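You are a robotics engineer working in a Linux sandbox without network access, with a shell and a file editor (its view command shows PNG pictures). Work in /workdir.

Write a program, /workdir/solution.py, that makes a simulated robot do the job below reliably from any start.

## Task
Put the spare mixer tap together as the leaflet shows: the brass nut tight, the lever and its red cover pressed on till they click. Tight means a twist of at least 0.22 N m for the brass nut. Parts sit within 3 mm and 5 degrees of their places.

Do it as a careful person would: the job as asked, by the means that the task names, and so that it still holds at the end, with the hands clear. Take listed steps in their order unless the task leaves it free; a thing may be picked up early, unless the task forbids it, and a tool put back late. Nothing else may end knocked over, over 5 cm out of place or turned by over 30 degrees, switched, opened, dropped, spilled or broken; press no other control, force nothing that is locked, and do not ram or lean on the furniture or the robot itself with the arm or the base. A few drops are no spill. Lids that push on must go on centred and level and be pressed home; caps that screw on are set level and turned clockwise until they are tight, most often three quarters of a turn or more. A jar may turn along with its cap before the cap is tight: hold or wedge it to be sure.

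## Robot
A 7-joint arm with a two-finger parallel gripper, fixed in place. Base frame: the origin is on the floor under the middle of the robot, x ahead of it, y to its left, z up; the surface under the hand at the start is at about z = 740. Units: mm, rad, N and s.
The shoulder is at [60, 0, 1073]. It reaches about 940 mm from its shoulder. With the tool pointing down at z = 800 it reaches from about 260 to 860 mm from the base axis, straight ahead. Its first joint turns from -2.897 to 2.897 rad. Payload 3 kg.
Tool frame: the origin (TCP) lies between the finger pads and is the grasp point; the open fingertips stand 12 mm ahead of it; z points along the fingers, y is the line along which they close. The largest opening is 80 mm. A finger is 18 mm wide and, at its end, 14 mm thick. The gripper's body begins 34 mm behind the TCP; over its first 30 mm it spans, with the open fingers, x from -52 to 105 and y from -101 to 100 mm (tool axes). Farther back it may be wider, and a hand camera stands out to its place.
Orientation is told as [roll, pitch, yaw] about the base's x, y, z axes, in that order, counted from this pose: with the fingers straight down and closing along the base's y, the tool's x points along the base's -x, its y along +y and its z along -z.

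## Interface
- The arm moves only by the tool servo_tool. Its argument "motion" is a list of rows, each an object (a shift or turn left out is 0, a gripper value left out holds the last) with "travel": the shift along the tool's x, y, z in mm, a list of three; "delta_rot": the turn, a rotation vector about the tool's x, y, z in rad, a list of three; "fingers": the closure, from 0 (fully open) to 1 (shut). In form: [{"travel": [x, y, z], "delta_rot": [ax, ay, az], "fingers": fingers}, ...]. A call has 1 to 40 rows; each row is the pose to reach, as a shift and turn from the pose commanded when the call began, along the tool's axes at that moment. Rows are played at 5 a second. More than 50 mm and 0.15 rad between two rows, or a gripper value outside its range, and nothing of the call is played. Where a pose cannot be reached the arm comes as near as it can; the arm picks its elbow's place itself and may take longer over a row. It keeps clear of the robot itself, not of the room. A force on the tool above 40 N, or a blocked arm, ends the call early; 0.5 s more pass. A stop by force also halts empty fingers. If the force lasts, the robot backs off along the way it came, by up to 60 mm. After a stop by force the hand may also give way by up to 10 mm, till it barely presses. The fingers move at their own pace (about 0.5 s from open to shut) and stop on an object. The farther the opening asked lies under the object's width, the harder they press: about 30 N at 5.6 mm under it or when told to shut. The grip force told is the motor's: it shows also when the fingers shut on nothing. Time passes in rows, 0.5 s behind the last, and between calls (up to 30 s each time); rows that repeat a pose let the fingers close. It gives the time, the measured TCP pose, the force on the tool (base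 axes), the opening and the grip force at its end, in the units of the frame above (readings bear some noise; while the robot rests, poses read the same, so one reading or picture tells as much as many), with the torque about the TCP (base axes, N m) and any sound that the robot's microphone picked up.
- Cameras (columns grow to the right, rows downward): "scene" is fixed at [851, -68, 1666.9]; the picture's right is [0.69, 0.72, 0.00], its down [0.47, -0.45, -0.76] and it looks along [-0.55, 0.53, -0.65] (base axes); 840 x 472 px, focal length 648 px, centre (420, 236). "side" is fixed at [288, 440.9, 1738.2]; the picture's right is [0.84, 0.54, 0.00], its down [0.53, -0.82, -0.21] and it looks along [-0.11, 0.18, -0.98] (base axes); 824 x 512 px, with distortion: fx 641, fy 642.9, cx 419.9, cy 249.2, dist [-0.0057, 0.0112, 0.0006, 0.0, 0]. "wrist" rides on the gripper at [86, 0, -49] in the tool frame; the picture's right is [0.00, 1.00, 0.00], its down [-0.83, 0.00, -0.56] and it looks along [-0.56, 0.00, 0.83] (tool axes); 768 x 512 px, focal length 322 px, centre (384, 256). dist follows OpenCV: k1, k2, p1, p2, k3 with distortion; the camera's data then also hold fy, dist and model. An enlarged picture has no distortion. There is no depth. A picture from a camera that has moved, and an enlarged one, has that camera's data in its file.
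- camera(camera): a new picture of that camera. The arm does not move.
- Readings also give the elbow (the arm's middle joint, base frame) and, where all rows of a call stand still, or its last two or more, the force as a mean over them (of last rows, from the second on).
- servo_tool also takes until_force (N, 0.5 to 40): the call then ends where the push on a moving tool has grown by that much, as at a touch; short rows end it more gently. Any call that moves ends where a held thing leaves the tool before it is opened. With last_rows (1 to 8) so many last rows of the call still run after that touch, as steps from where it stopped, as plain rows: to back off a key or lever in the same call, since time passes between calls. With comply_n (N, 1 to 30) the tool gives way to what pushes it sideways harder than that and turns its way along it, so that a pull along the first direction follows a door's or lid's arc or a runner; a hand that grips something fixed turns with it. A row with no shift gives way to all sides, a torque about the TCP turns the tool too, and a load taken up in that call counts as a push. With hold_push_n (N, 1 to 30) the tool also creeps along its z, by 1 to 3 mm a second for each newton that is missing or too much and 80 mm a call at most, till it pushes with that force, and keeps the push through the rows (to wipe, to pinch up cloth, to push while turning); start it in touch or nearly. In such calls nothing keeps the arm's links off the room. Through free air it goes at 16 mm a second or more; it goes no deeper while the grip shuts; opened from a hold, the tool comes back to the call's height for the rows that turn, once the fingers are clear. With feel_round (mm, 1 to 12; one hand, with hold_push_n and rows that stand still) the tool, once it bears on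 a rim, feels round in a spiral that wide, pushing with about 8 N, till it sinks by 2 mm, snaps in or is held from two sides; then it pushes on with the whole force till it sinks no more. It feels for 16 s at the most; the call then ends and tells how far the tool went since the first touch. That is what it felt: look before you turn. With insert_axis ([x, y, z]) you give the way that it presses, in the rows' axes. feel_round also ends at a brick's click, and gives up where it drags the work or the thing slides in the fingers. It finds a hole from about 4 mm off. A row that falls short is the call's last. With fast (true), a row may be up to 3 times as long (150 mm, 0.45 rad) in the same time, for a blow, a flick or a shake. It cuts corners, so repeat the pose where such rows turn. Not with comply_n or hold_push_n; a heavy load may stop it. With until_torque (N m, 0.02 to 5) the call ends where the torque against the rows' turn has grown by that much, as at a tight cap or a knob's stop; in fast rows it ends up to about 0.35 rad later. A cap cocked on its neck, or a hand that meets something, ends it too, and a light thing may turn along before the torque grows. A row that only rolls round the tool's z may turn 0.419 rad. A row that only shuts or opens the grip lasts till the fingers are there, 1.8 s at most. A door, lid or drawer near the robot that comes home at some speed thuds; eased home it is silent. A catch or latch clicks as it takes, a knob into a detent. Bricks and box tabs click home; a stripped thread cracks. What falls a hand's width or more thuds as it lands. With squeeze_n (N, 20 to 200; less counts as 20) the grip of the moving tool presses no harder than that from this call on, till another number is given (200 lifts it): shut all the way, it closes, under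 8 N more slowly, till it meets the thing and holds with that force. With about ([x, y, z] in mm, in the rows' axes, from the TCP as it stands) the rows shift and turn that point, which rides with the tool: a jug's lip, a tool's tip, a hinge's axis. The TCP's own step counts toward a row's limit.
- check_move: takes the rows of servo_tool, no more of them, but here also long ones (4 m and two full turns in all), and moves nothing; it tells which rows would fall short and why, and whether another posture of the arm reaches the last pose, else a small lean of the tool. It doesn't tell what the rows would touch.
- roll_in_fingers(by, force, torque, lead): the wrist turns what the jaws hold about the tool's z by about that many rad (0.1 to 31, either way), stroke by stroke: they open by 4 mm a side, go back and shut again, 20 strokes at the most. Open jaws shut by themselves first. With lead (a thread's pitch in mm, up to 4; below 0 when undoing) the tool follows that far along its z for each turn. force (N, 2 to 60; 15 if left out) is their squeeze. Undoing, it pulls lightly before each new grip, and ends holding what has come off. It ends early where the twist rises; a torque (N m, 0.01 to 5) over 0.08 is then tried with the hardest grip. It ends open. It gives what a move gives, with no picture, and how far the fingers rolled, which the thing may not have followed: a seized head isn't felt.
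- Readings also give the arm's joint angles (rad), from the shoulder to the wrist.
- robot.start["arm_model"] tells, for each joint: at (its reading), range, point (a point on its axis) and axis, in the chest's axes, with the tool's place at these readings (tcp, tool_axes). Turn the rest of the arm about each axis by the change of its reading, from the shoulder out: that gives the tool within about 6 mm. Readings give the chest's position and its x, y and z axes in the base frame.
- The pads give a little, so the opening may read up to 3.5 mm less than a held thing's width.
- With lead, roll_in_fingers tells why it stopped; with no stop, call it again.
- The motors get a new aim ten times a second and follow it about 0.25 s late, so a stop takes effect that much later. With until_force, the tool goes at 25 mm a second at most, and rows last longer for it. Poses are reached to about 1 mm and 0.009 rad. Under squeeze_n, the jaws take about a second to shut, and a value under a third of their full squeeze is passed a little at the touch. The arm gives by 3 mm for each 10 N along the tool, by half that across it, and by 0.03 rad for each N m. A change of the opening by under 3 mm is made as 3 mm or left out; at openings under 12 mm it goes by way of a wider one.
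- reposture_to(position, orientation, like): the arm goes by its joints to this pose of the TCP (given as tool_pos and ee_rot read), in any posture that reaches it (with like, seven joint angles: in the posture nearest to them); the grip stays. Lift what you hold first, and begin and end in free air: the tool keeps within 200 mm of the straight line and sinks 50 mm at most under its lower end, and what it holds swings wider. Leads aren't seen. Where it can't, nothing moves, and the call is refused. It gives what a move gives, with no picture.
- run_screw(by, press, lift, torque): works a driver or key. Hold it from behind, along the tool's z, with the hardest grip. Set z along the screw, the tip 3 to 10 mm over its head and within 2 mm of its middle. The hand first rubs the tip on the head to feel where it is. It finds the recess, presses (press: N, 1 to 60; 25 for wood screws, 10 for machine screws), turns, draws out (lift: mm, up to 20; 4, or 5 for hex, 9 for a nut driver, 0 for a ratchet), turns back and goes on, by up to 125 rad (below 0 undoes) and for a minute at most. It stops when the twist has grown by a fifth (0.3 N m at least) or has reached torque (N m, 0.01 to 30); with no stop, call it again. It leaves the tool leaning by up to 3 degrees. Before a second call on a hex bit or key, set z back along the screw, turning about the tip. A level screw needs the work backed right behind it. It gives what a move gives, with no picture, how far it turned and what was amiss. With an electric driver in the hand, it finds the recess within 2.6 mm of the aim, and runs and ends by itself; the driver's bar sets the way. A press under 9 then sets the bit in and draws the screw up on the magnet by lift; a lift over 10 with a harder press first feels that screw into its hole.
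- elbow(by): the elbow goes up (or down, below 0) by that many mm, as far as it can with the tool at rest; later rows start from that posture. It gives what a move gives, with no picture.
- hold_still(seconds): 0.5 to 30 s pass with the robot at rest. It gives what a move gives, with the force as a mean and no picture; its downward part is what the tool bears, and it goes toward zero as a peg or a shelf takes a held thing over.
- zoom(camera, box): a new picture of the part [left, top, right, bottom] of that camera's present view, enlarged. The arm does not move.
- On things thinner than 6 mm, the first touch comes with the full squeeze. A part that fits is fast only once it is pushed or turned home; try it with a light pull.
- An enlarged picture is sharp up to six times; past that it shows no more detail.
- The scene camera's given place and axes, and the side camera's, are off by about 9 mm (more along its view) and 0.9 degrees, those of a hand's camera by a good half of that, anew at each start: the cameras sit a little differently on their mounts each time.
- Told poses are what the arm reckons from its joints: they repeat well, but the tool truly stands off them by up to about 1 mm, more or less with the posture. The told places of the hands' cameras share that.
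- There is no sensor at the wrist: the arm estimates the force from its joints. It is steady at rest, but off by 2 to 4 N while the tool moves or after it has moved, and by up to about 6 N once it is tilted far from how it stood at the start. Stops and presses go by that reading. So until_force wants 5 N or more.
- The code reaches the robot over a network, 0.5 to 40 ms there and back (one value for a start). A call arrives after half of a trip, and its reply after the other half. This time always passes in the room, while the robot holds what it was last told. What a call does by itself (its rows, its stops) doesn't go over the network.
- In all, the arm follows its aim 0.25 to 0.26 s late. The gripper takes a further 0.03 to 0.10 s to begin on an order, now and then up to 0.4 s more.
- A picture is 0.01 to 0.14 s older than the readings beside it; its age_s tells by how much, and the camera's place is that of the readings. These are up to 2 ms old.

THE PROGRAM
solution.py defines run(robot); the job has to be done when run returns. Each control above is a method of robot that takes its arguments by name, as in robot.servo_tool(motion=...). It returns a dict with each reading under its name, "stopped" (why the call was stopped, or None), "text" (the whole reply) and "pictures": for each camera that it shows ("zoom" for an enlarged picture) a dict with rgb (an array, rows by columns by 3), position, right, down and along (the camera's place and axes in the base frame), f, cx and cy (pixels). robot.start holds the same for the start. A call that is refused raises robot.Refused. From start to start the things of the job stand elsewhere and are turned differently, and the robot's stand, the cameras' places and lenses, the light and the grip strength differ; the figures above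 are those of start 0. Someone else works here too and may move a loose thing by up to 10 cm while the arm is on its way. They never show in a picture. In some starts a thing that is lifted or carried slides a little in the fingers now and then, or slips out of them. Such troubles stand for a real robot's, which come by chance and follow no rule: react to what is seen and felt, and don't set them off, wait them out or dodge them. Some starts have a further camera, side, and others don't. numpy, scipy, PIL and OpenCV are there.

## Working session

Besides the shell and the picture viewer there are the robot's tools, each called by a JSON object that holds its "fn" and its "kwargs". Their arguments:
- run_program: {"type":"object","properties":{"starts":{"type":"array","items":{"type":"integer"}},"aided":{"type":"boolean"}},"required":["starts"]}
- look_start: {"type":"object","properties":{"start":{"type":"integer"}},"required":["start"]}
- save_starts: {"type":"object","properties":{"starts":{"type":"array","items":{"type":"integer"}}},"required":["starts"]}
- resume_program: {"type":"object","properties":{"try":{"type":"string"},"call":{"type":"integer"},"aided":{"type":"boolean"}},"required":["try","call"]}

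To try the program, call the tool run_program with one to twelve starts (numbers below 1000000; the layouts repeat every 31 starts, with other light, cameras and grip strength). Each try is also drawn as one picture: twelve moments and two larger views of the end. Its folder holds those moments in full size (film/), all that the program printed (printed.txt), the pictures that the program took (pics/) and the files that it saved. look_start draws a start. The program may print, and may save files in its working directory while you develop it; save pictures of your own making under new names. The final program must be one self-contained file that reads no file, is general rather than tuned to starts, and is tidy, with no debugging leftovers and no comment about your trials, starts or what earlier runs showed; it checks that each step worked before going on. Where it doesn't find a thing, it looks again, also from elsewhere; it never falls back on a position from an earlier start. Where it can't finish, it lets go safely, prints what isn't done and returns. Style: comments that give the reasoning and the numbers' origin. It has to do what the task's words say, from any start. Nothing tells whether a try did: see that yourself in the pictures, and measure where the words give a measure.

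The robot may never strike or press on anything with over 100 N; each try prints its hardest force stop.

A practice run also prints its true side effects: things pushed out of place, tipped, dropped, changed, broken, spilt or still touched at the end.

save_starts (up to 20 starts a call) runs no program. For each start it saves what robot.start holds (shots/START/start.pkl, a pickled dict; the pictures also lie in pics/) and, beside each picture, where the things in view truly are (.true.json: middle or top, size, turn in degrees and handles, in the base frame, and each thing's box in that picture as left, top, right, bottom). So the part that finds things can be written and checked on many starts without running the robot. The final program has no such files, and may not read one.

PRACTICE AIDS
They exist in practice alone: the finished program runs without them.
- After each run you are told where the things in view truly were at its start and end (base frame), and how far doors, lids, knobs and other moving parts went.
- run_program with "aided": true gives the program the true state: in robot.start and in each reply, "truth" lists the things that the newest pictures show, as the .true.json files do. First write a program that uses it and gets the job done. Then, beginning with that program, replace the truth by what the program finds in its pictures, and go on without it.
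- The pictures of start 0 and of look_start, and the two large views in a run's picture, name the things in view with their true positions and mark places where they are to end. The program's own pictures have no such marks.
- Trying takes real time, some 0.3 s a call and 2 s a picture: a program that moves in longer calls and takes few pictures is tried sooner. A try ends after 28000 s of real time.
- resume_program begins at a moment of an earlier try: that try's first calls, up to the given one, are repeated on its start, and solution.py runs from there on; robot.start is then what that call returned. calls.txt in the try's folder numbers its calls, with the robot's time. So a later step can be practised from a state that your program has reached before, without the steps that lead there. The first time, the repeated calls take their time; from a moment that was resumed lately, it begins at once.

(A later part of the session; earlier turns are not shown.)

```bash
cd /workdir && cat src/c_vision.py src/d_find0.py src/e_arm.py
```

```text
# ---------------------------------------------------------------------------------------------- pictures

# The hand camera's place in the tool frame as the task gives it: columns are right, down and along.
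MOUNT = Pose(turn(Y * -0.598) @ np.array([[0, -1, 0], [1, 0, 0], [0, 0, 1]]), (86, 0, -49))


def log_colours(rgb, blur):
    """Brightness, warmth (red over blue) and greenness. Light and colour cast only add constants to these."""
    c = np.log(cv2.GaussianBlur(rgb.astype(np.float32), (0, 0), blur) + 8)
    return np.dstack([c[..., :2].mean(2), c[..., 0] - c[..., 2], c[..., 1] - (c[..., 0] + c[..., 2]) / 2])


def bench_colour(pictures):
    """The colour of the bench's light wood in one camera's pictures."""
    c = np.vstack([log_colours(p['rgb'], 1.0)[::4, ::4].reshape(-1, 3) for p in pictures])
    wood = (c[:, 0] > 4.2) & (abs(c[:, 1] - 0.8) < 0.4) & (abs(c[:, 2] - 0.07) < 0.1)
    return np.median(c[wood] if wood.mean() > 0.03 else c, 0)


def stuff_map(colours, stuff):
    """How much each pixel looks like the material, from 0 to 1. Colours are counted from the bench's.

    Measured (warmth, greenness): grey (-0.5, -0.04), brass (0.8 and more, 0.35), red (0.6, -0.55),
    blue (-1.5, -0.1), teal (-0.9, 0.4). Dark wood has the bench's hue and is 0.7 to 0.9 darker.
    """
    light, warm, green = np.moveaxis(colours, -1, 0)
    if stuff in ('chrome', 'white', 'black'):
        grey = ramp(warm, -0.17, -0.33) * ramp(warm, -1.05, -0.85) * ramp(abs(green + 0.04), 0.22, 0.14)
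        return grey * {'chrome': ramp(light, -1.3, -0.8), 'white': ramp(light, -0.25, 0.15),
                       'black': ramp(light, -0.35, -0.7)}[stuff]
    if stuff == 'brass':
        return ramp(green, 0.09, 0.18) * ramp(warm, 0.05, 0.3)
    if stuff == 'red':
        return ramp(green, -0.18, -0.32) * ramp(warm, -0.2, 0.05)
    if stuff == 'blue':
        return ramp(warm, -0.85, -1.1) * ramp(green, 0.15, 0.03)
    if stuff == 'teal':
        return ramp(green, 0.1, 0.2) * ramp(warm, -0.3, -0.5)
    wood = ramp(warm, -0.35, -0.2) * ramp(warm, 0.7, 0.5) * ramp(abs(green + 0.02), 0.18, 0.1)
    dark = np.maximum(ramp(light, -0.4, -0.65), ramp(green, -0.02, -0.045) * ramp(light, -0.05, -0.25))
    return wood * (dark if stuff == 'dark' else 1 - dark)


class View:
    """A picture and its camera. The hand camera's picture comes with the tool's pose and the camera's `mount`."""

    def __init__(self, picture, bench, mount=None, opening=80.0):
        self.rgb = picture['rgb']
        self.focal = picture['f']
        self.centre = np.array([picture['cx'], picture['cy']]) - 0.5
        self.colours = (log_colours(self.rgb, 0.8) - bench).astype(np.float32)
        self.maps = {}
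        self.fingers, self.opening = [], opening
        if mount is None:
            self.camera = Pose(np.c_[picture['right'], picture['down'], picture['along']], picture['position'])
        else:
            self.tool = picture['tool']
            self.camera = self.tool @ mount
            self.fingers = finger_blocks(opening)

    def project(self, points):
        q = self.camera.inv()(points)
        return self.centre + self.focal * q[..., :2] / np.maximum(q[..., 2:], 1e-3)

    def open_pixels(self):
        """1 where the picture shows the room, 0 where a finger is in the way."""
        if 'open' not in self.maps:
            mask = np.ones(self.rgb.shape[:2], np.float32)
            for block in self.fingers:
                corners = block.frame((block.half + 0.5) * list(itertools.product((-1, 1), repeat=3)))
                outline = cv2.convexHull(self.project(self.tool(corners)).astype(np.int32))
                cv2.fillConvexPoly(mask, outline, 0)
            self.maps['open'] = mask
        return self.maps['open']

    def read(self, image, points):
        """The image's values where the points fall, 0 outside of it."""
        pixels = np.clip(self.project(points), -9, 9999).astype(np.float32).reshape(-1, 2)
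        count = len(pixels)
        pixels = np.resize(pixels, (count // 1024 + 1, 1024, 2))     # remap takes no very long rows
        values = cv2.remap(image, pixels, None, cv2.INTER_LINEAR).reshape((-1,) + image.shape[2:])
        return values[:count].reshape(points.shape[:-1] + image.shape[2:])

    def likeness_map(self, stuff):
        if stuff not in self.maps:
            self.maps[stuff] = stuff_map(self.colours, stuff).astype(np.float32)
        return self.maps[stuff]

    def likeness(self, stuff, points):
        return self.read(self.likeness_map(stuff), points)

    def shows(self, points):
        """Which points fall inside the picture with no finger in front of them."""
        pixels = self.project(points)
        seen = ((pixels > 3) & (pixels < np.array(self.rgb.shape[1::-1]) - 4)).all(-1)
        if self.fingers:
            near, eye = self.tool.inv()(points), self.tool.inv()(self.camera.t)
            path = eye + unit(near - eye)[:, None] * np.arange(60.0, 130.0, 2.0)[:, None]
            before = np.arange(60.0, 130.0, 2.0) < np.linalg.norm(near - eye, axis=1)[:, None] - 1
            seen &= ~(np.any([b.holds(path) for b in self.fingers], 0) & before).any(1)
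        return seen


def shared_likeness(views, stuff, points):
    """The likeness at points in space, as a mean over the views that show them."""
    shown = [v.read(v.open_pixels(), points) for v in views]
    total = sum(v.likeness(stuff, points) * s for v, s in zip(views, shown))
    return total / np.maximum(sum(shown), min(len(views), 1.5))


# ------------------------------------------------------------------------------------------ edge fitting

TRIALS = norm.ppf(qmc.Halton(6, seed=0).random(3000) * 0.998 + 0.001)


class Clues:
    """The edges that one view shows near a model's edges.

    For each model point, `across` is the direction that crosses its edge in the picture, and `strength`
    tells how sharp a step in colour lies at each of the `offsets` (mm) along that direction.
    """

    def __init__(self, view, points, along, reach):
        self.view, self.points = view, points
        self.across = unit(np.cross(points - view.camera.t, along))
        self.offsets = np.linspace(-reach, reach, 81)
        pixel = np.linalg.norm(points.mean(0) - view.camera.t) / view.focal if len(points) else 1.0
        self.pixel = pixel
        if not len(points):
            self.strength = np.zeros((0, 81))
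            return
        line = points[:, None] + self.across[:, None] * self.offsets[:, None]
        # Three parallel scans, so that grain and edges that run another way count for little.
        scans = [view.read(view.colours, line + (along * k * max(pixel, 0.35))[:, None]) for k in (-2, 0, 2)]
        colours = np.mean(scans, 0) * [1.0, 1.5, 2.0]               # shadows change brightness but not hue
        step = self.offsets[1] - self.offsets[0]
        blur = max(0.8 * step, 0.7 * pixel, 0.1)
        slope = np.linalg.norm(gaussian_filter1d(colours, blur / step, axis=1, order=1, mode='nearest'), axis=2)
        jump = slope * 2.5 * np.hypot(blur, pixel) / step
        inside = view.read(np.ones(view.rgb.shape[:2], np.float32), line) > 0.99
        self.strength = jump * (maximum_filter(~inside, (1, 9)) == 0)

    def peaks(self, count=4):
        """Offsets and weights of the sharpest steps at each point."""
        s = self.strength
        before, at, after = s[:, :-2], s[:, 1:-1], s[:, 2:]
        height = np.where((at > before) & (at >= after), at, 0)
        where = self.offsets[1:-1] + (self.offsets[1] - self.offsets[0]) * np.clip(
            0.5 * (after - before) / np.maximum(2 * at - before - after, 1e-6), -0.5, 0.5)
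        best = np.argsort(-height, 1)[:, :count]
        height = np.take_along_axis(height, best, 1)
        return np.take_along_axis(where, best, 1), height ** 2 / (height ** 2 + 0.2 ** 2)

    def by_thing(self, origin):
        """How a twist of the thing about `origin` moves each point across its edge."""
        return np.c_[self.across, np.cross(self.points - origin, self.across)]

    def by_camera(self):
        """The same for a twist of the camera in its own axes."""
        R = self.view.camera.R
        return -self.by_thing(self.view.camera.t) @ np.kron(np.eye(2), R)

    def matched(self, within):
        where, weight = self.peaks()
        return (weight * (abs(where) < max(within, 1.2 * self.pixel))).max(1, initial=0)


def gather(view, shape, pose, reach, others=()):
    """Clues for a shape at a pose. `others` are (shape, pose) of things that may stand before it."""
    points, along = shape.edges(pose.inv()(view.camera.t), Z @ pose.R, np.clip(shape.size.max() / 40, 0.8, 2.5))
    points, along = pose(points), along @ pose.R.T
    seen = view.shows(points)
    for other, place in others:
        seen &= ~other.hides(place.inv()(points), place.inv()(view.camera.t))
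    return Clues(view, points[seen], along[seen], reach)


def best_twist(effect, clues, spread, offset, reach):
    """The change of the unknowns that lays the most model points on edges.

    `effect` tells how each unknown moves each point, `spread` is each unknown's expected size and `offset`
    how far it has moved already. Many trial changes are scored; the best are polished by least squares.
    """
    where, weight = (np.vstack(v) for v in zip(*[c.peaks() for c in clues]))
    if len(where) < 12:
        return np.zeros(len(spread))
    effect, offset = effect * spread, offset / spread
    grid = np.linspace(-reach, reach, 61)
    table = (weight[..., None] * np.exp(-0.5 * ((where[..., None] - grid) / (reach / 7)) ** 2)).max(1)
    table[:, [0, -1]] = 0
    # Trials spread as the unknowns do, but no wider than the scans reach.
    shaping = np.linalg.inv(np.linalg.cholesky(np.eye(len(spread)) + effect.T @ effect / len(effect) / (0.3 * reach) ** 2))
    trials = np.zeros((len(TRIALS), len(spread)))
    trials[1:, :6] = TRIALS[1:] * np.linspace(0.3, 1.2, len(TRIALS) - 1)[:, None]
    trials = trials @ shaping
    some = np.arange(0, len(effect), max(1, len(effect) // 300))
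    cells = np.clip(np.rint((trials @ effect[some].T / reach + 1) * 30).astype(int), 0, 60)
    trials = trials[np.r_[0, np.argsort(-table[some, cells].sum(1))[:10]]]
    pixel = max(c.pixel for c in clues)
    stiffness = 1 / len(effect) ** 0.5       # points along one edge share their errors
    for width in np.maximum(reach * np.array([0.25, 0.2, 0.15, 0.12, 0.1, 0.08, 0.06]), max(0.7 * pixel, 0.12)):
        miss = where - (trials @ effect.T)[..., None]
        pull = weight * np.exp(-0.5 * (miss / width) ** 2)
        score = pull.max(2).sum(1) * stiffness - 0.1 * ((trials + offset) ** 2).sum(1)
        pull = pull / (pull.sum(2, keepdims=True) + 0.3) * stiffness / width ** 2
        normal = np.einsum('tn,ni,nj->tij', pull.sum(2), effect, effect, optimize=True) + np.eye(len(spread))
        trials = trials + np.linalg.solve(normal, ((pull * miss).sum(2) @ effect - trials - offset)[..., None])[..., 0]
    return trials[np.argmax(score)] * spread


def fit(views, shape, pose, spread, axes=np.eye(3), reach=8.0, others=()):
    """Lays a shape's edges on the views' edges. Gives the pose and the share of the edges that was found.

    `spread` is how far the given pose may be off: three shifts and three turns along `axes`. With several
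    views each may be off sideways by 0.002 rad, as the arm's own error differs from posture to posture.
    """
    to_world = np.kron(np.eye(2), axes)
    loose = 2 * len(views) if len(views) > 1 else 0
    spread = np.r_[np.maximum(spread, [0.01] * 3 + [1e-4] * 3), [0.002] * loose]
    offset = np.zeros(len(spread))
    cameras = [v.camera for v in views]
    floor = max(1.0, 4 * max(np.linalg.norm(pose.t - v.camera.t) / v.focal for v in views))
    for reach in np.maximum(reach * np.array([1, 0.7, 0.4, 0.2, 0.1]), floor):
        clues = [gather(v, shape, pose, reach, others) for v in views]
        effect = [np.c_[c.by_thing(pose.t) @ to_world, np.zeros((len(c.points), loose))] for c in clues]
        for k in range(loose // 2):
            effect[k][:, 6 + 2 * k:8 + 2 * k] = clues[k].by_camera()[:, 3:5]
        change = best_twist(np.vstack(effect), clues, spread, offset, reach)
        offset += change
        pose = pose.twisted(to_world @ change[:6])
        for k in range(loose // 2):
            views[k].camera = cameras[k] @ Pose(turn(np.r_[offset[6 + 2 * k:8 + 2 * k], 0]))
    found = np.concatenate([gather(v, shape, pose, floor, others).matched(0.45) for v in views])
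    for view, camera in zip(views, cameras):
        view.camera = camera
    return pose, float(found.sum() / max(len(found), 30))


def colour_match(views, shape, pose, others=()):
    """The share of the shape's surface that has the right colour in the views; None if too little shows."""
    likes = []
    for view in views:
        eye = pose.inv()(view.camera.t)
        to_eye = unit(eye - shape.points)
        facing = (shape.normals * to_eye).sum(1)
        mirrored_up = (2 * facing[:, None] * shape.normals - to_eye) @ (Z @ pose.R)
        # Chrome looks grey only where it mirrors the room, not the bench.
        index = np.flatnonzero((facing > 0.25) & ((shape.stuff != 'chrome') | (mirrored_up > 0.15)))
        index = index[::max(1, len(index) // 250)]
        points = pose(shape.points[index])
        seen = view.shows(points) & ~shape.hides(shape.points[index], eye)
        for other, place in others:
            seen &= ~other.hides(place.inv()(points), place.inv()(view.camera.t))
        if seen.sum() >= max(6, 0.25 * len(index)):
            likes.append(np.concatenate([view.likeness(s, points[seen & (shape.stuff[index] == s)])
                                         for s in set(shape.stuff[index][seen])]).mean())
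    return float(np.mean(likes)) if likes else None


def plain_match(edges, colours, least=0.55):
    """Whether a fit from close by is a true one.

    A part that is there matches 0.65 to 0.9 of its edges, or about 0.5 where it is dark or mirrors its
    surroundings; then its colour has to agree. The rims of other parts match up to 0.56.
    """
    return edges > 0.63 or (edges > 0.4 and (colours or 0) > least)


def calibrate(views, finger_view, body):
    """Finds the camera's true place on the gripper together with the tap body's pose.

    The fingers pin the camera down where parts will be held; the body, seen from all sides, fixes its tilt.
    The task puts the camera's error at some 5 mm (more along its view) and 0.009 rad.
    """
    points, along = finger_edges(finger_view.opening).edges(None, None, 0.4)
    points, along = finger_view.tool(points), along @ finger_view.tool.R.T
    spread = np.array([6, 6, 9, 0.008, 0.008, 0.008, 10, 10, 1.5, 0.1])

    def refine(offset, reaches, with_body):
        for reach in reaches:
            mount, pose = MOUNT @ Pose(turn(offset[3:6]), offset[:3]), body.twisted(np.r_[offset[6:9], 0, 0, offset[9]])
            for view in views + [finger_view]:
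                view.camera = view.tool @ mount
            clues = [Clues(finger_view, points, along, reach)] + [gather(v, BODY, pose, reach) for v in with_body]
            effect = [np.c_[c.by_camera(), c.by_thing(pose.t)[:, [0, 1, 2, 5]] * (k > 0)] for k, c in enumerate(clues)]
            offset = offset + best_twist(np.vstack(effect), clues, spread, offset, reach)
        found = [c.matched(0.5).mean() for c in clues]
        return min(found[0], np.mean(found)), offset, mount, pose

    starts = [np.r_[shift, np.zeros(7)] for shift in itertools.product((-11, -4, 4, 11), (-11, -4, 4, 11), (-11, 0, 11))]
    offset = max((refine(s, (8, 5, 3, 1.5, 1.2), []) for s in starts), key=lambda r: r[0])[1]
    refine(offset, [1.2], [])
    body = fit(views, BODY, body, [8, 8, 1, 0, 0, 0.1], reach=14)[0]
    quality, _, mount, body = refine(offset, (2, 1.5, 1.2, 1.2, 1.2), views)
    return mount, body, quality

def post_candidates(views, centre, radius):
    """Places where a tall brass tube stands on a dark plate, the likeliest first."""
    ticks = np.arange(-radius, radius + 1, 6.0)
    floor = np.stack(np.meshgrid(centre[0] + ticks, centre[1] + ticks, [TABLE], indexing='ij'), -1)[:, :, 0]

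    def mean(stuff, offsets):
        return np.mean([shared_likeness(views, stuff, floor + o) for o in offsets], 0)

    tube = mean('brass', [h * Z + o for h in (20, 45, 70, 95, 110) for o in ring(3) * 10])
    score = tube * (0.5 + mean('dark', ring(12) * 38 + PLATE_TOP * Z)) - mean('brass', ring(12) * 60 + 60 * Z)
    score[np.linalg.norm(floor[..., :2], axis=-1) > 900] = 0          # beyond the arm: the leaflet's drawings
    peaks = (score == maximum_filter(score, 15)) & (score > 0.35)
    return list(floor[peaks][np.argsort(-score[peaks])])


def plate_yaw(views, post):
    """How the plate is turned, by its dark corners and its two metal tabs. Its y points away from the robot."""
    yaws = bearing(post) + np.linspace(-np.pi, 0, 61)
    corners = list(itertools.product((-43, 43), (-43, 43), [PLATE_TOP]))
    tabs = list(itertools.product((-66, -58, 58, 66), (-7, 7), [2]))
    score = sum(shared_likeness(views, stuff, np.stack([standing(post, y)(points) for y in yaws])).mean(1)
                for stuff, points in (('dark', corners), ('chrome', tabs)))
    return yaws[np.argmax(gaussian_filter1d(score, 1.5))]


# --------------------------------------------------------------------------------------------------- arm

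SHOULDER = np.array([60.0, 0.0, 1073.0])
MAST = np.array([-164.0, 170.0, 0.0])       # the camera mast on the robot's own stand, measured with the hand camera
LEFTMOST = 2.06                             # the bearing at which the forearm comes up against the mast


def bearing(place):
    return heading(place - SHOULDER)


def swing_of(pose):
    """The hand's turn against the arm's plane. Joint 7 allows -2.08 to 3.65 rad of it."""
    upright = turn_onto(pose.axis, -Z) @ pose.R
    return wrap(heading(-upright[:, 0]) - bearing(pose.t) - 0.785) + 0.785


def hand_pose(place, swing=0.0, lean=(0, 0, 0)):
    return Pose(turn(lean) @ fingers_down(bearing(place) + swing), place)


def wrist_of(pose):
    """The wrist joint's place, the way that the arm points and the tool's lean that way.

    By the arm model the wrist lies 207 behind the TCP and 88 off the tool's axis.
    """
    flange = pose.t - 207 * pose.axis
    out = level(bearing(flange))
    lean = np.arctan2(pose.axis @ out, -pose.axis[2])
    return flange - 88 * (np.cos(lean) * out + np.sin(lean) * Z), out, lean


def reachable(pose):
    """Whether the arm takes this pose with its elbow up.

    Its two links are 326.6 and 392.8 long, so it is straight at 719. Joint 6 lets the tool point 0.58 rad above
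    the forearm.
    """
    wrist, out, lean = wrist_of(pose)
    wrist = wrist - SHOULDER
    span = np.linalg.norm(wrist)
    if not 270 < span < 708 or abs(pose.axis @ np.cross(Z, out)) > span / 1100 or heading(out) > LEFTMOST:
        return False
    forearm_dip = np.arccos((span ** 2 + 392.8 ** 2 - 326.6 ** 2) / (2 * span * 392.8)) - np.arcsin(wrist[2] / span)
    return forearm_dip + 0.21 + lean - np.pi / 2 < 0.45 and -1.8 < swing_of(pose) < 3.35


def poses_between(start, goal, stride, spin):
    """Rows from one pose to another that speed up and slow down gently and keep joint 7 within its range.

    Long ways bend round the robot.
    """
    leans = [turn_of(turn_onto(-Z, p.axis)) for p in (start, goal)]
    yaw, arc = bearing(start.t) + swing_of(start), wrap(bearing(goal.t) - bearing(start.t))
    yaw_change = arc + swing_of(goal) - swing_of(start)
    arc *= np.linalg.norm(goal.t - start.t) > 150
    first, last = start.t - SHOULDER, turn(Z * -arc) @ (goal.t - SHOULDER)
    length = np.hypot(np.linalg.norm(last - first), arc * max(np.linalg.norm(p[:2]) for p in (first, last)))
    rows = max(length / stride, (abs(yaw_change) + np.linalg.norm(leans[1] - leans[0])) / spin)
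    speeds = np.ones(int(np.ceil(rows + 1e-6)))
    if rows > 2:
        speeds = np.r_[0.4, speeds[1:], 0.6, 0.25]
    return [Pose(turn(leans[0] + s * (leans[1] - leans[0])) @ fingers_down(yaw + s * yaw_change),
                 SHOULDER + turn(Z * s * arc) @ (first + s * (last - first))) for s in np.cumsum(speeds) / speeds.sum()]


class Arm:
    """The robot's calls, in terms of poses in the base frame."""

    def __init__(self, robot):
        self.robot = robot
        self.mount = MOUNT
        self.bench = None
        self.clicked = False
        self.note(robot.start)

    def note(self, reply):
        self.reply = reply
        self.tool = Pose(Rotation.from_euler('xyz', reply['ee_rot']).as_matrix() @ fingers_down(0), reply['tool_pos'])
        self.opening = reply['gripper_width']
        self.force = np.array(reply['wrist_force'])
        self.stopped = reply['stopped']
        self.clicked |= any(word in str(reply.get('heard')) for word in ('click', 'snap'))

    def play(self, poses, opening=None, **options):
        """Moves through the poses. True if nothing stopped the move."""
        grip = {} if opening is None else {'fingers': float(np.clip(1 - opening / 80, 0, 1))}
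        while poses:
            steps = [self.tool.inv() @ p for p in poses[:40]]
            count = next((k for k, s in enumerate(steps) if np.linalg.norm(turn_of(s.R)) > 2.9), len(steps))
            rows = [dict(travel=s.t.tolist(), delta_rot=turn_of(s.R).tolist(), **grip) for s in steps[:count]]
            self.note(self.robot.servo_tool(motion=rows, **options))
            if self.stopped or np.linalg.norm(poses[count - 1].t - self.tool.t) > 12:
                return False
            poses = poses[count:]
        return True

    def go(self, *goals, stride=42.0, spin=0.125, **options):
        poses = [self.tool]
        for goal in goals:
            poses += poses_between(poses[-1], goal, stride, spin)
        done = self.play(poses[1:] + poses[-1:], **options)
        print('      miss', self.tool.t - goal.t, turn_of(self.tool.R @ goal.R.T) * 1000)  #DBG
        return done

    def shift(self, by, **options):
        return self.go(self.tool.shifted(np.array(by, float)), **options)

    def settle(self, goal, within=0.4, **options):
        """A move ends up to a millimetre off; a few small moves take that out."""
        for _ in range(4):
            if np.linalg.norm(goal.t - self.tool.t) < within and angle_between(goal.axis, self.tool.axis) < 0.008:
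                return
            if not self.go(goal, stride=10, **options):
                return

    def raise_elbow(self, always=False):
        """The elbow drifts sideways from move to move, till the arm would meet itself. This sets it upright."""
        flange = self.tool.t - 207 * self.tool.axis
        if always or abs((self.reply['elbow'] - SHOULDER) @ level(bearing(flange) + np.pi / 2)) > 50:
            self.note(self.robot.elbow(by=400))

    def leave_mast(self):
        """A forearm that is behind the mast can't swing past it. The hand goes round it on the shoulder's side.

        The hand is 107 wide from its axis and the mast 22; a height of 1210 clears the shoulder.
        """
        elbow = np.array(self.reply['elbow'])
        if bearing(self.tool.t) > 1.5 and np.cross(level(heading(self.tool.t - elbow)), MAST - elbow)[2] < 70:
            self.go(hand_pose(MAST - X * 165 + Z * 1180))
            self.play([Pose(self.tool.R, MAST + level(angle) * 165 + Z * 1210) for angle in np.arange(3.2, 6.3, 0.2)])
            self.go(hand_pose(SHOULDER * X + level(1.2) * 450 + Z * 1120))

    def unwind(self):
        """Turns joint 7 back to the middle of its range."""
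        by = self.reply['joint angles'][6] + 0.785
        angles = np.linspace(0, by, int(abs(by) / 0.13) + 2)[1:]
        self.play([Pose(turn(Z * angle) @ self.tool.R, self.tool.t) for angle in np.r_[angles, by]])

    def wind(self, steps):
        """Turns the hand clockwise in steps of 0.055 rad. Gives the torque against it after each, in N m."""
        start, torques = self.tool, []
        for step in range(1, steps + 1):
            self.play([Pose(turn(Z * -0.055 * step) @ start.R, start.t)])
            torques.append(self.reply['wrist_torque'][2])
        return torques

    def grip(self, opening, rows=3, **options):
        self.play([self.tool] * rows, opening, **options)

    def picture(self, box):
        """The box (left, top, right, bottom) of the hand camera's view, enlarged."""
        reply = self.robot.zoom(camera='wrist', box=[int(round(b)) for b in box])
        return dict(reply['pictures']['zoom'], tool=self.tool)

    def look(self, box):
        return View(self.picture(box), self.bench, self.mount, self.opening)

    def look_at(self, points, margin):
        """An enlarged view that holds the points with a margin in mm round them."""
        lens = self.robot.start['pictures']['wrist']
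        size = np.array(lens['rgb'].shape[1::-1])
        q = (self.tool @ self.mount).inv()(points).reshape(-1, 3)
        depth = np.maximum(q[:, 2:], 30)
        low = np.clip(size / 2 + lens['f'] * ((q[:, :2] - margin) / depth).min(0), 0, size)
        high = np.clip(size / 2 + lens['f'] * ((q[:, :2] + margin) / depth).max(0), 0, size)
        half = size / 2 * np.clip(((high - low) / size).max(), 1 / 6, 1)       # sharp up to six times
        middle = np.clip((low + high) / 2, half, size - half)
        return self.look(np.r_[middle - half, middle + half])
```

```bash
cd /workdir && cat src/f_find.py
```

```text
# ----------------------------------------------------------------------------------------- finding things

VERBOSE = False  #DBG
def some(items, count):
    return items[np.linspace(0, len(items) - 1, count).astype(int)]


def disc(width):
    return cv2.getStructuringElement(cv2.MORPH_ELLIPSE, (int(width) | 1,) * 2)


def apart(shape, one, other):
    """How far two poses of a shape lie apart, in mm. A turn about its own axis counts only if it shows."""
    points = np.array([shape.middle, (0, 0, 0)])
    return float(np.linalg.norm(one(points) - other(points), axis=1).max())


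def marks(shape, rest, count=48):
    """Points where the shape at rest shows its colour (weight over 0), and points just beside it."""
    points, rise = rest(shape.points), shape.normals @ rest.R[2]
    on_top = (rise > 0.7) & ~shape.hides(shape.points, rest.inv()(Z * 5000))
    own = np.flatnonzero(np.where(shape.stuff == 'chrome', on_top, rise > -0.5))    # chrome sides mirror the bench
    beside = (points[own][:, None] + ring(8) * 11).reshape(-1, 3)
    clear = some(np.flatnonzero(cKDTree(points[:, :2]).query(beside[:, :2])[0] > 6), count)
    stuffs = shape.stuff[np.r_[some(own, count), own[clear // 8]]]
    # In a slanted view a tall thing's sides cover some of the points beside it, so these count for less.
    against = 1.0 if 'chrome' in stuffs else min(1.0, 25 / np.ptp(points[:, 2]))
    return np.vstack([points[some(own, count)], beside[clear]]), stuffs, np.repeat([1, -against], count) / count


class Chart:
    """The views laid over a grid round the tap, layer by layer. A thing's colour gathers where it truly is."""
    STEP = 3.0
    CORNER, CELLS = np.array([-720.0, -450.0, 0.0]), (480, 290, 42)     # in the tap's axes

    def __init__(self, views, tap):
        self.views, self.frame = views, tap.at_height(TABLE) @ Pose(t=self.CORNER)
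        self.floor = self.frame(np.moveaxis(np.indices(self.CELLS[:2] + (1,)), 0, -1)[:, :, 0] * self.STEP)
        self.unexplained = [v.open_pixels().copy() for v in views]
        self.stacks = {}

    def to_pixel(self, view, layer):
        """The homography from one layer of the grid to a view."""
        grid = view.camera.inv() @ self.frame
        lens = np.array([[view.focal, 0, view.centre[0]], [0, view.focal, view.centre[1]], [0, 0, 1]])
        return lens @ np.c_[grid.R[:, 1], grid.R[:, 0], grid.t / self.STEP + grid.R[:, 2] * layer]

    def laid(self, images, layer):
        """The sum of one image for each view, as they fall on a layer."""
        return sum(cv2.warpPerspective(image, self.to_pixel(view, layer), self.CELLS[1::-1],
                                       flags=cv2.INTER_LINEAR | cv2.WARP_INVERSE_MAP)
                   for view, image in zip(self.views, images))

    def layers(self, stuff):
        """Layer by layer, each cell's likeness to a material as a mean over the views that show the cell."""
        images = [np.dstack([v.likeness_map(stuff) * u, u]) for v, u in zip(self.views, self.unexplained)]
        for layer in range(self.CELLS[2]):
            sums = self.laid(images, layer)
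            yield sums[..., 0] / np.maximum(sums[..., 1], 1.4)      # one view alone counts less

    def on_floor(self, stuff):
        return next(self.layers(stuff))

    def stack(self, stuff):
        """All layers, in whole per cent to save memory."""
        if stuff not in self.stacks:
            self.stacks[stuff] = np.dstack([np.rint(100 * layer).astype(np.uint8) for layer in self.layers(stuff)])
        return self.stacks[stuff]

    def explain(self, shape, pose):
        """Takes a known thing's pixels out, so that they aren't taken for another thing."""
        stuffs = {'chrome' if s == 'white' else s for s in shape.stuff} - {'dark'}
        for view, unexplained in zip(self.views, self.unexplained):
            outline = np.zeros_like(unexplained)
            radius = int(4 * view.focal / np.linalg.norm(pose.t - view.camera.t)) + 1
            for pixel in np.clip(view.project(pose(shape.points)), -99, 9999).astype(int):
                cv2.circle(outline, pixel.tolist(), radius, 1, -1)
            unexplained[(outline > 0) & (sum(view.likeness_map(s) for s in stuffs) > 0.2)] = 0
        self.stacks = {}

    def blank(self, cells):
        """Takes out the pixels that fall on these cells of the floor."""
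        for view, unexplained in zip(self.views, self.unexplained):
            mask = cv2.warpPerspective(cells.astype(np.uint8), self.to_pixel(view, 0), unexplained.shape[::-1])
            unexplained[mask > 0] = 0

    def candidates(self, shape, rests, yaws, count):
        """The poses at which the shape's colours fit best. `rests` holds (pose at rest, mask of allowed cells)."""
        strides = np.array([self.CELLS[1] * self.CELLS[2], self.CELLS[2], 1])
        found = []
        for rest, allowed in rests:
            points, stuffs, weights = marks(shape, rest)
            lead = np.argmin(np.linalg.norm(points - np.median(points[weights > 0], 0), axis=1) + 99 * (weights < 0))
            layer = round(points[lead, 2] / self.STEP)
            seeds = np.argwhere((self.stack(stuffs[lead])[:, :, layer] > 30) & allowed)
            for yaw in yaws if len(seeds) else []:
                steps = np.rint((points - points[lead]) @ turn(Z * yaw).T / self.STEP).astype(int) @ strides
                cells = seeds @ strides[:2] + layer
                score = sum(self.stack(stuff).take(cells + step, mode='clip') * (weight / 100)
                            for stuff, step, weight in zip(stuffs, steps, weights))
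                for _ in range(count):
                    best = np.argmax(score)
                    spot = standing(np.r_[seeds[best] * self.STEP, 0], yaw) @ Pose(t=-points[lead] * [1, 1, 0])
                    found.append((score[best], self.frame @ spot @ rest))
                    score[np.linalg.norm(seeds - seeds[best], axis=1) * self.STEP < 15] = -1
        kept = []
        for score, pose in sorted(found, key=lambda f: -f[0]):
            if len(kept) < count and score > 0.2 and all(apart(shape, pose, k) > 14 for _, k in kept):
                kept.append((score, pose))
        return kept

    def best(self, shape, rests, yaws, spread, others=(), least=0.45):
        """The candidate whose edges and colours both fit best, as (quality, pose); None if none fits.

        Things that are there match 0.53 to 0.9 of their edges, chance matches up to 0.43.
        """
        found = []
        for score, pose in self.candidates(shape, rests, yaws, 8):
            if found and max(f[0] for f in found) > 0.7 + score / 2:
                break
            views = [v for v in self.views if v.shows(pose(some(shape.points, 60))).mean() > 0.5]
            views = sorted(views, key=lambda v: np.linalg.norm(v.camera.t - pose.t))[:4]
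            if views:
                pose, edges = fit(views, shape, pose, spread, turn(Z * pose.yaw), 3 + 1.2 * spread[0], others)
                if VERBOSE: print('   cand', round(score, 2), pose.t, round(pose.tilt, 2), round(edges, 2), colour_match(views, shape, pose, others), len(views))  #DBG
                if edges > least and (colour_match(views, shape, pose, others) or 0) > 0.5:
                    found.append((edges + score / 2, pose))
        return max(found, key=lambda f: f[0], default=None)


class Part:
    """One part of the kit. `pose` is None while its place isn't known."""

    def __init__(self, name):
        self.name, self.shape, self.recipe = name, SHAPES[name], RECIPES[name]
        self.pose, self.fitted = None, False
        self.failed = []        # tool poses from which the fingers didn't get it
        self.round = name not in ('spout', 'lever')
        self.lost = False       # once it has gone missing, it may lie any way up
        self.hub = self.shape.points[self.shape.points[:, 0] > -30]     # all of it but a pipe or a handle
        foot = self.shape.points[self.shape.points[:, 2] < 0.5]
        self.topples = np.arctan2(foot[:, 1].max(), self.shape.middle[2])       # the tilt past which it falls over

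    def top(self, pose):
        """Its direction that points up when it stands. The spout tips from its hub on to its nozzle."""
        return pose.R @ turn(Y * 0.26 * (self.name == 'spout')) @ Z

    def tipped(self, pose):
        return angle_between(self.top(pose), Z)

    def flipped(self, pose):
        """The pose in which its hub fills the same place the other way up."""
        return pose @ Pose(turn(X * np.pi), Z * self.hub[:, 2].max())

    def settled(self, pose):
        """Where it ends up when it is let go in a pose that is nearly upright."""
        R = turn_onto(self.top(pose), Z) @ pose.R
        return Pose(R, (*pose.t[:2], TABLE - (self.shape.points @ R[2]).min()))

    def rests(self, upset):
        """The ways it may rest, as (axes, height of what it rests on): as set out or, if `upset`, after a fall."""
        if self.name == 'spout' and not upset:
            # It tips more or less where one end is on the board. On its side, the nozzle lies 0.1 rad lower.
            ways = [(turn(Y * -pitch), 0) for pitch in (0.19, 0.26)]
            ways += [(turn(Y * -pitch), BOARD_TOP) for pitch in (0, 0.26, 0.35)]
            return ways + [(turn(Y * -0.1) @ turn(X * roll), 0) for roll in (np.pi / 2, -np.pi / 2)]
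        if self.name == 'spout':
            return [(turn(Y * -pitch) @ turn(X * roll), height) for roll in (1.57, -1.57, 0.5, -0.5, 3.14)
                    for pitch, height in ((-0.1, 0), (0.15, BOARD_TOP), (0.3, RAIL_TOP))]
        if self.shape.size[2] < 6:
            tilts = [turn(0.3 * way) for way in ring(8)] if upset else [np.eye(3)]
            return [(R, height) for R in tilts for height in ((0,) if upset else (0, BOARD_TOP, RAIL_TOP))]
        rolls = (np.pi, np.pi / 2, -np.pi / 2)[:2 if self.round else 3] if upset else (0,)
        return [(turn(X * roll), height) for roll in rolls for height in (0, BOARD_TOP)]


class Bench:
    """What stands where."""
    # Things that are hard to mistake come first; each one found is no longer mistaken for a later one.
    SEARCH_ORDER = ('slip ring', 'base seal', 'dome cover', 'cartridge', 'spout', 'lever', 'plinth ring')

    def __init__(self, tap):
        self.tap = tap
        self.parts = [Part(name) for name in LEAFLET]
        self.fixed, self.leaflets, self.clutter = [(BODY, tap)], np.zeros((0, 3)), np.zeros((0, 3))

    def missing(self):
        return [p.name for p in self.parts if p.pose is None]

    def on_tap(self, part):
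        return part.pose is not None and np.linalg.norm((part.pose.t - self.tap.t)[:2]) < 25

    def things(self, without=()):
        return self.fixed + [(p.shape, p.pose) for p in self.parts if p.pose is not None and p not in without]

    def survey(self, views):
        """Finds the loose parts afresh, but for those that were examined from close by. Gives the parts sought."""
        chart = Chart(views, self.tap)
        loose = [p for p in self.parts if p.pose is None or not (p.lost or self.on_tap(p))]
        for part in loose:
            part.pose = None
        self.fixed = [(BODY, self.tap)]
        wood = chart.on_floor('bench') + chart.on_floor('dark')
        on_bench = (cv2.blur(wood, (41, 41)) > 0.4) & (np.linalg.norm(chart.floor[..., :2], axis=-1) < 960)
        free = on_bench & ~self.find_leaflets(chart)
        # No part covers a disc of 75, so a grey patch that does is furniture beyond the bench's edge.
        grey, unseen = chart.on_floor('chrome') > 0.4, chart.laid(chart.unexplained, 0) < 0.5
        slabs = cv2.morphologyEx((grey | unseen).astype(np.uint8), cv2.MORPH_OPEN, disc(75 / chart.STEP)) * grey
        chart.blank(cv2.dilate(slabs, disc(7)))
        for shape, pose in self.things():
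            chart.explain(shape, pose)
        for shape, yaws, spread in ((BOARD, np.arange(-0.8, 0.8, 0.05), [5, 5, 0, 0, 0, 0.05]),
                                    (POT, [0], [8, 8, 0, 0, 0, 0])):
            found = chart.best(shape, [(Pose(), free)], yaws, spread, least=0.3)    # nothing else has their looks
            if found:
                self.fixed.append((shape, found[1]))
        self.fixed += [(KNOB, pose) for score, pose in chart.candidates(KNOB, [(Pose(), free)], [0], 3) if score > 0.62]
        support = Relief(np.vstack([pose(shape.points) for shape, pose in self.fixed])).under(chart.floor, 16) - TABLE
        order = sorted(loose, key=lambda p: ((self.SEARCH_ORDER + (p.name,)).index(p.name), p.lost))
        for upset, part in itertools.product((False, True), order):
            if part.pose is None:
                self.find_part(chart, part, upset, free, support)
        # Whatever else isn't bare bench, or wasn't seen, counts as 30 high: the tallest of the other kit's flat parts.
        strange = cv2.morphologyEx((chart.on_floor('bench') < 0.25).astype(np.uint8), cv2.MORPH_OPEN, np.ones((4, 4)))
        cells = chart.floor[strange > 0]
        known = cKDTree(np.vstack([pose(shape.points)[:, :2] for shape, pose in self.things()]))
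        self.clutter = cells[np.isinf(known.query(cells[:, :2], distance_upper_bound=35)[0])] + Z * 30
        return loose

    def find_leaflets(self, chart):
        """Notes the leaflets as obstacles; gives the cells that they cover. They are 265 high and lean 0.44 rad."""
        grey = chart.on_floor('chrome') > 0.4
        seen = chart.laid(chart.unexplained, 0) > 0.5
        # Behind a leaflet's foot there is no bare bench, and the foot is longer than the lever.
        shown, bare = (np.cumsum(c[:, ::-1], 1)[:, ::-1] for c in (seen, chart.on_floor('bench') > 0.5))
        paper = (grey & (bare < 0.2 * shown)) | ~seen
        paper = cv2.morphologyEx(paper.astype(np.uint8), cv2.MORPH_OPEN, np.ones((47, 3)))
        paper = cv2.morphologyEx(cv2.dilate(paper, np.ones((1, 7))) * grey, cv2.MORPH_OPEN, np.ones((13, 3)))
        paper = np.maximum.accumulate((paper > 0) & (self.tap.inv()(chart.floor)[..., 1] > 0), 1)
        chart.blank(cv2.dilate(paper.astype(np.uint8), disc(5)))
        # Seen from aside, a leaflet's top covers bench beyond its ends. There the border of the paper runs steeply.
        first = np.where(paper.any(1), paper.argmax(1), -1)
        even = maximum_filter(first, 7) + maximum_filter(-first, 7) <= 2
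        columns = np.flatnonzero(maximum_filter(even & (first >= 0), 7))
        feet = chart.floor[columns, first[columns]]
        feet = feet[self.tap.inv()(feet)[:, 1] < 310]
        upward = Z + np.tan(0.44) * self.tap.R[:, 1]
        self.leaflets = (feet[:, None] + np.outer(np.arange(0, 270, 4.0), upward)).reshape(-1, 3)
        return paper

    def find_part(self, chart, part, upset, free, support):
        rests = []
        for R, height in part.rests(upset):
            rest = Pose(R, Z * (height - (part.hub @ R[2]).min()))
            rests.append((rest, free & (support > height - 3) if part.name != 'spout' else free))
        turnable = not part.round or (upset and part.shape.size[2] > 6)
        yaws = np.arange(72) * np.pi / 36 if turnable else [0]
        if part.name == 'spout' or upset:
            spread = [5, 5, 4, 0.15, 0.12, 0.08]
        else:
            spread = [3, 3, 1.5, 0.01, 0.01, 0.06 * turnable]
        found = chart.best(part.shape, rests, yaws, spread, self.things()[:1])
        if not found and upset:         # it may lean on something; a closer look will tell
            found = next(iter(chart.candidates(part.shape, rests, yaws, 1)), None)
            part.lost = True
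        print('FOUND', part.name, upset, found and (round(found[0], 2), found[1].t, round(found[1].tilt, 2)))  #DBG
        if found:
            part.pose = found[1]
            chart.explain(part.shape, part.pose)
            self.rest(part)

    def tell_way_up(self, part, rough, views):
        """From afar the ways that a part may lie look alike. This tries them all on enlarged views."""
        middle, others = rough(part.shape.middle), self.things([part])
        floor = Relief(np.vstack([pose(shape.points) for shape, pose in self.fixed])).under(middle, 6)
        floor = floor if floor < TABLE + RAIL_TOP + 1 else TABLE

        def weigh(guess):
            pose, edges = fit(views, part.shape, guess, [4, 4, 2.5, 0.13, 0.13, 0.15], np.eye(3), 10, others)
            sunk = TABLE - pose(part.shape.points)[:, 2].min()      # the wrong way up, it fits a step too low
            plain = plain_match(edges, colour_match(views, part.shape, pose, others))
            if VERBOSE: print('   way', round(guess.tilt, 2), pose.t, round(pose.tilt, 2), round(edges, 2), colour_match(views, part.shape, pose, others), round(sunk, 1))  #DBG
            return plain, edges - 0.04 * max(0.0, sunk - 0.5), pose

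        found = [weigh(rough)]
        for R in [R for upset in (False, True) for R, height in part.rests(upset) if height == 0]:
            rolls = part.round and abs(R[2, 2]) < 0.5
            for yaw in np.arange(16) * np.pi / 8 if rolls else [rough.yaw]:
                axes = turn(Z * yaw) @ R
                place = (*(middle - axes @ part.shape.middle)[:2], floor - (part.hub @ axes[2]).min())
                found.append(weigh(Pose(axes, place)))
        if part.shape.size[2] > 6:
            found.append(weigh(part.flipped(max(found, key=lambda f: f[1])[2])))
        print('WAYS', part.name, [(int(k), round(float(e), 2), round(p.tilt, 2), p(part.shape.middle).round().tolist()) for k, e, p in sorted(found, key=lambda f: -f[1] - f[0])[:4]])  #DBG
        plain, _, pose = max(found, key=lambda f: f[:2])
        part.pose = pose if plain else None
        if plain:
            self.rest(part)

    def rest(self, part):
        """Sets an upright part exactly on what is under it: pictures tell the height worse than the bench does."""
        if part.pose.tilt < 0.06 and not self.on_tap(part):
            foot = part.pose(part.shape.points[part.shape.points[:, 2] < 0.5])
            under = Relief(np.vstack([pose(shape.points) for shape, pose in self.fixed])).under(foot, 4)
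            drop = part.pose.t[2] - np.percentile(under, 85)
            if abs(drop) < 9:
                part.pose = standing(part.pose.t - Z * drop, part.pose.yaw)

    def obstacles(self, without=(), more=()):
        """Points on all that stands on the bench, without some parts and with some more (shape, pose)."""
        clutter = self.clutter
        for part in without:
            if part.pose is not None:
                distance = cKDTree(part.pose(part.shape.points)).query(clutter, distance_upper_bound=45)[0]
                clutter = clutter[distance > 45]
        points = [pose(shape.points) for shape, pose in self.things(without) + list(more)]
        return np.vstack(points + [self.leaflets, clutter])

    def relief(self, without=(), more=()):
        return Relief(self.obstacles(without, more))


class Relief:
    """The height of all that stands on the bench. What clears it can also be lifted straight up."""
    CELL, HALF = 2.0, 620

    def __init__(self, points):
        heights = np.full((2 * self.HALF, 2 * self.HALF), TABLE, np.float32)
        np.maximum.at(heights, self.cells(points), points[:, 2])
        self.maps = {0: cv2.morphologyEx(heights, cv2.MORPH_CLOSE, np.ones((3, 3)))}       # fills in between points

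    def cells(self, points):
        cells = np.clip(np.rint(points[..., :2] / self.CELL).astype(int) + self.HALF, 0, 2 * self.HALF - 1)
        return cells[..., 0], cells[..., 1]

    def under(self, points, margin):
        """The greatest height within a margin round each point."""
        if margin not in self.maps:
            self.maps[margin] = cv2.dilate(self.maps[0], disc(2 * margin / self.CELL))
        return self.maps[margin][self.cells(points)]

    def gap(self, points, margin):
        return (points[..., 2] - self.under(points, margin)).min(-1)

    def room(self, points):
        """How far each point lies from the nearest thing, seen from above."""
        if 'room' not in self.maps:
            bare = (self.maps[0] < TABLE + 3).astype(np.uint8)
            self.maps['room'] = cv2.distanceTransform(bare, cv2.DIST_L2, 5) * self.CELL
        return self.maps['room'][self.cells(points)]
```

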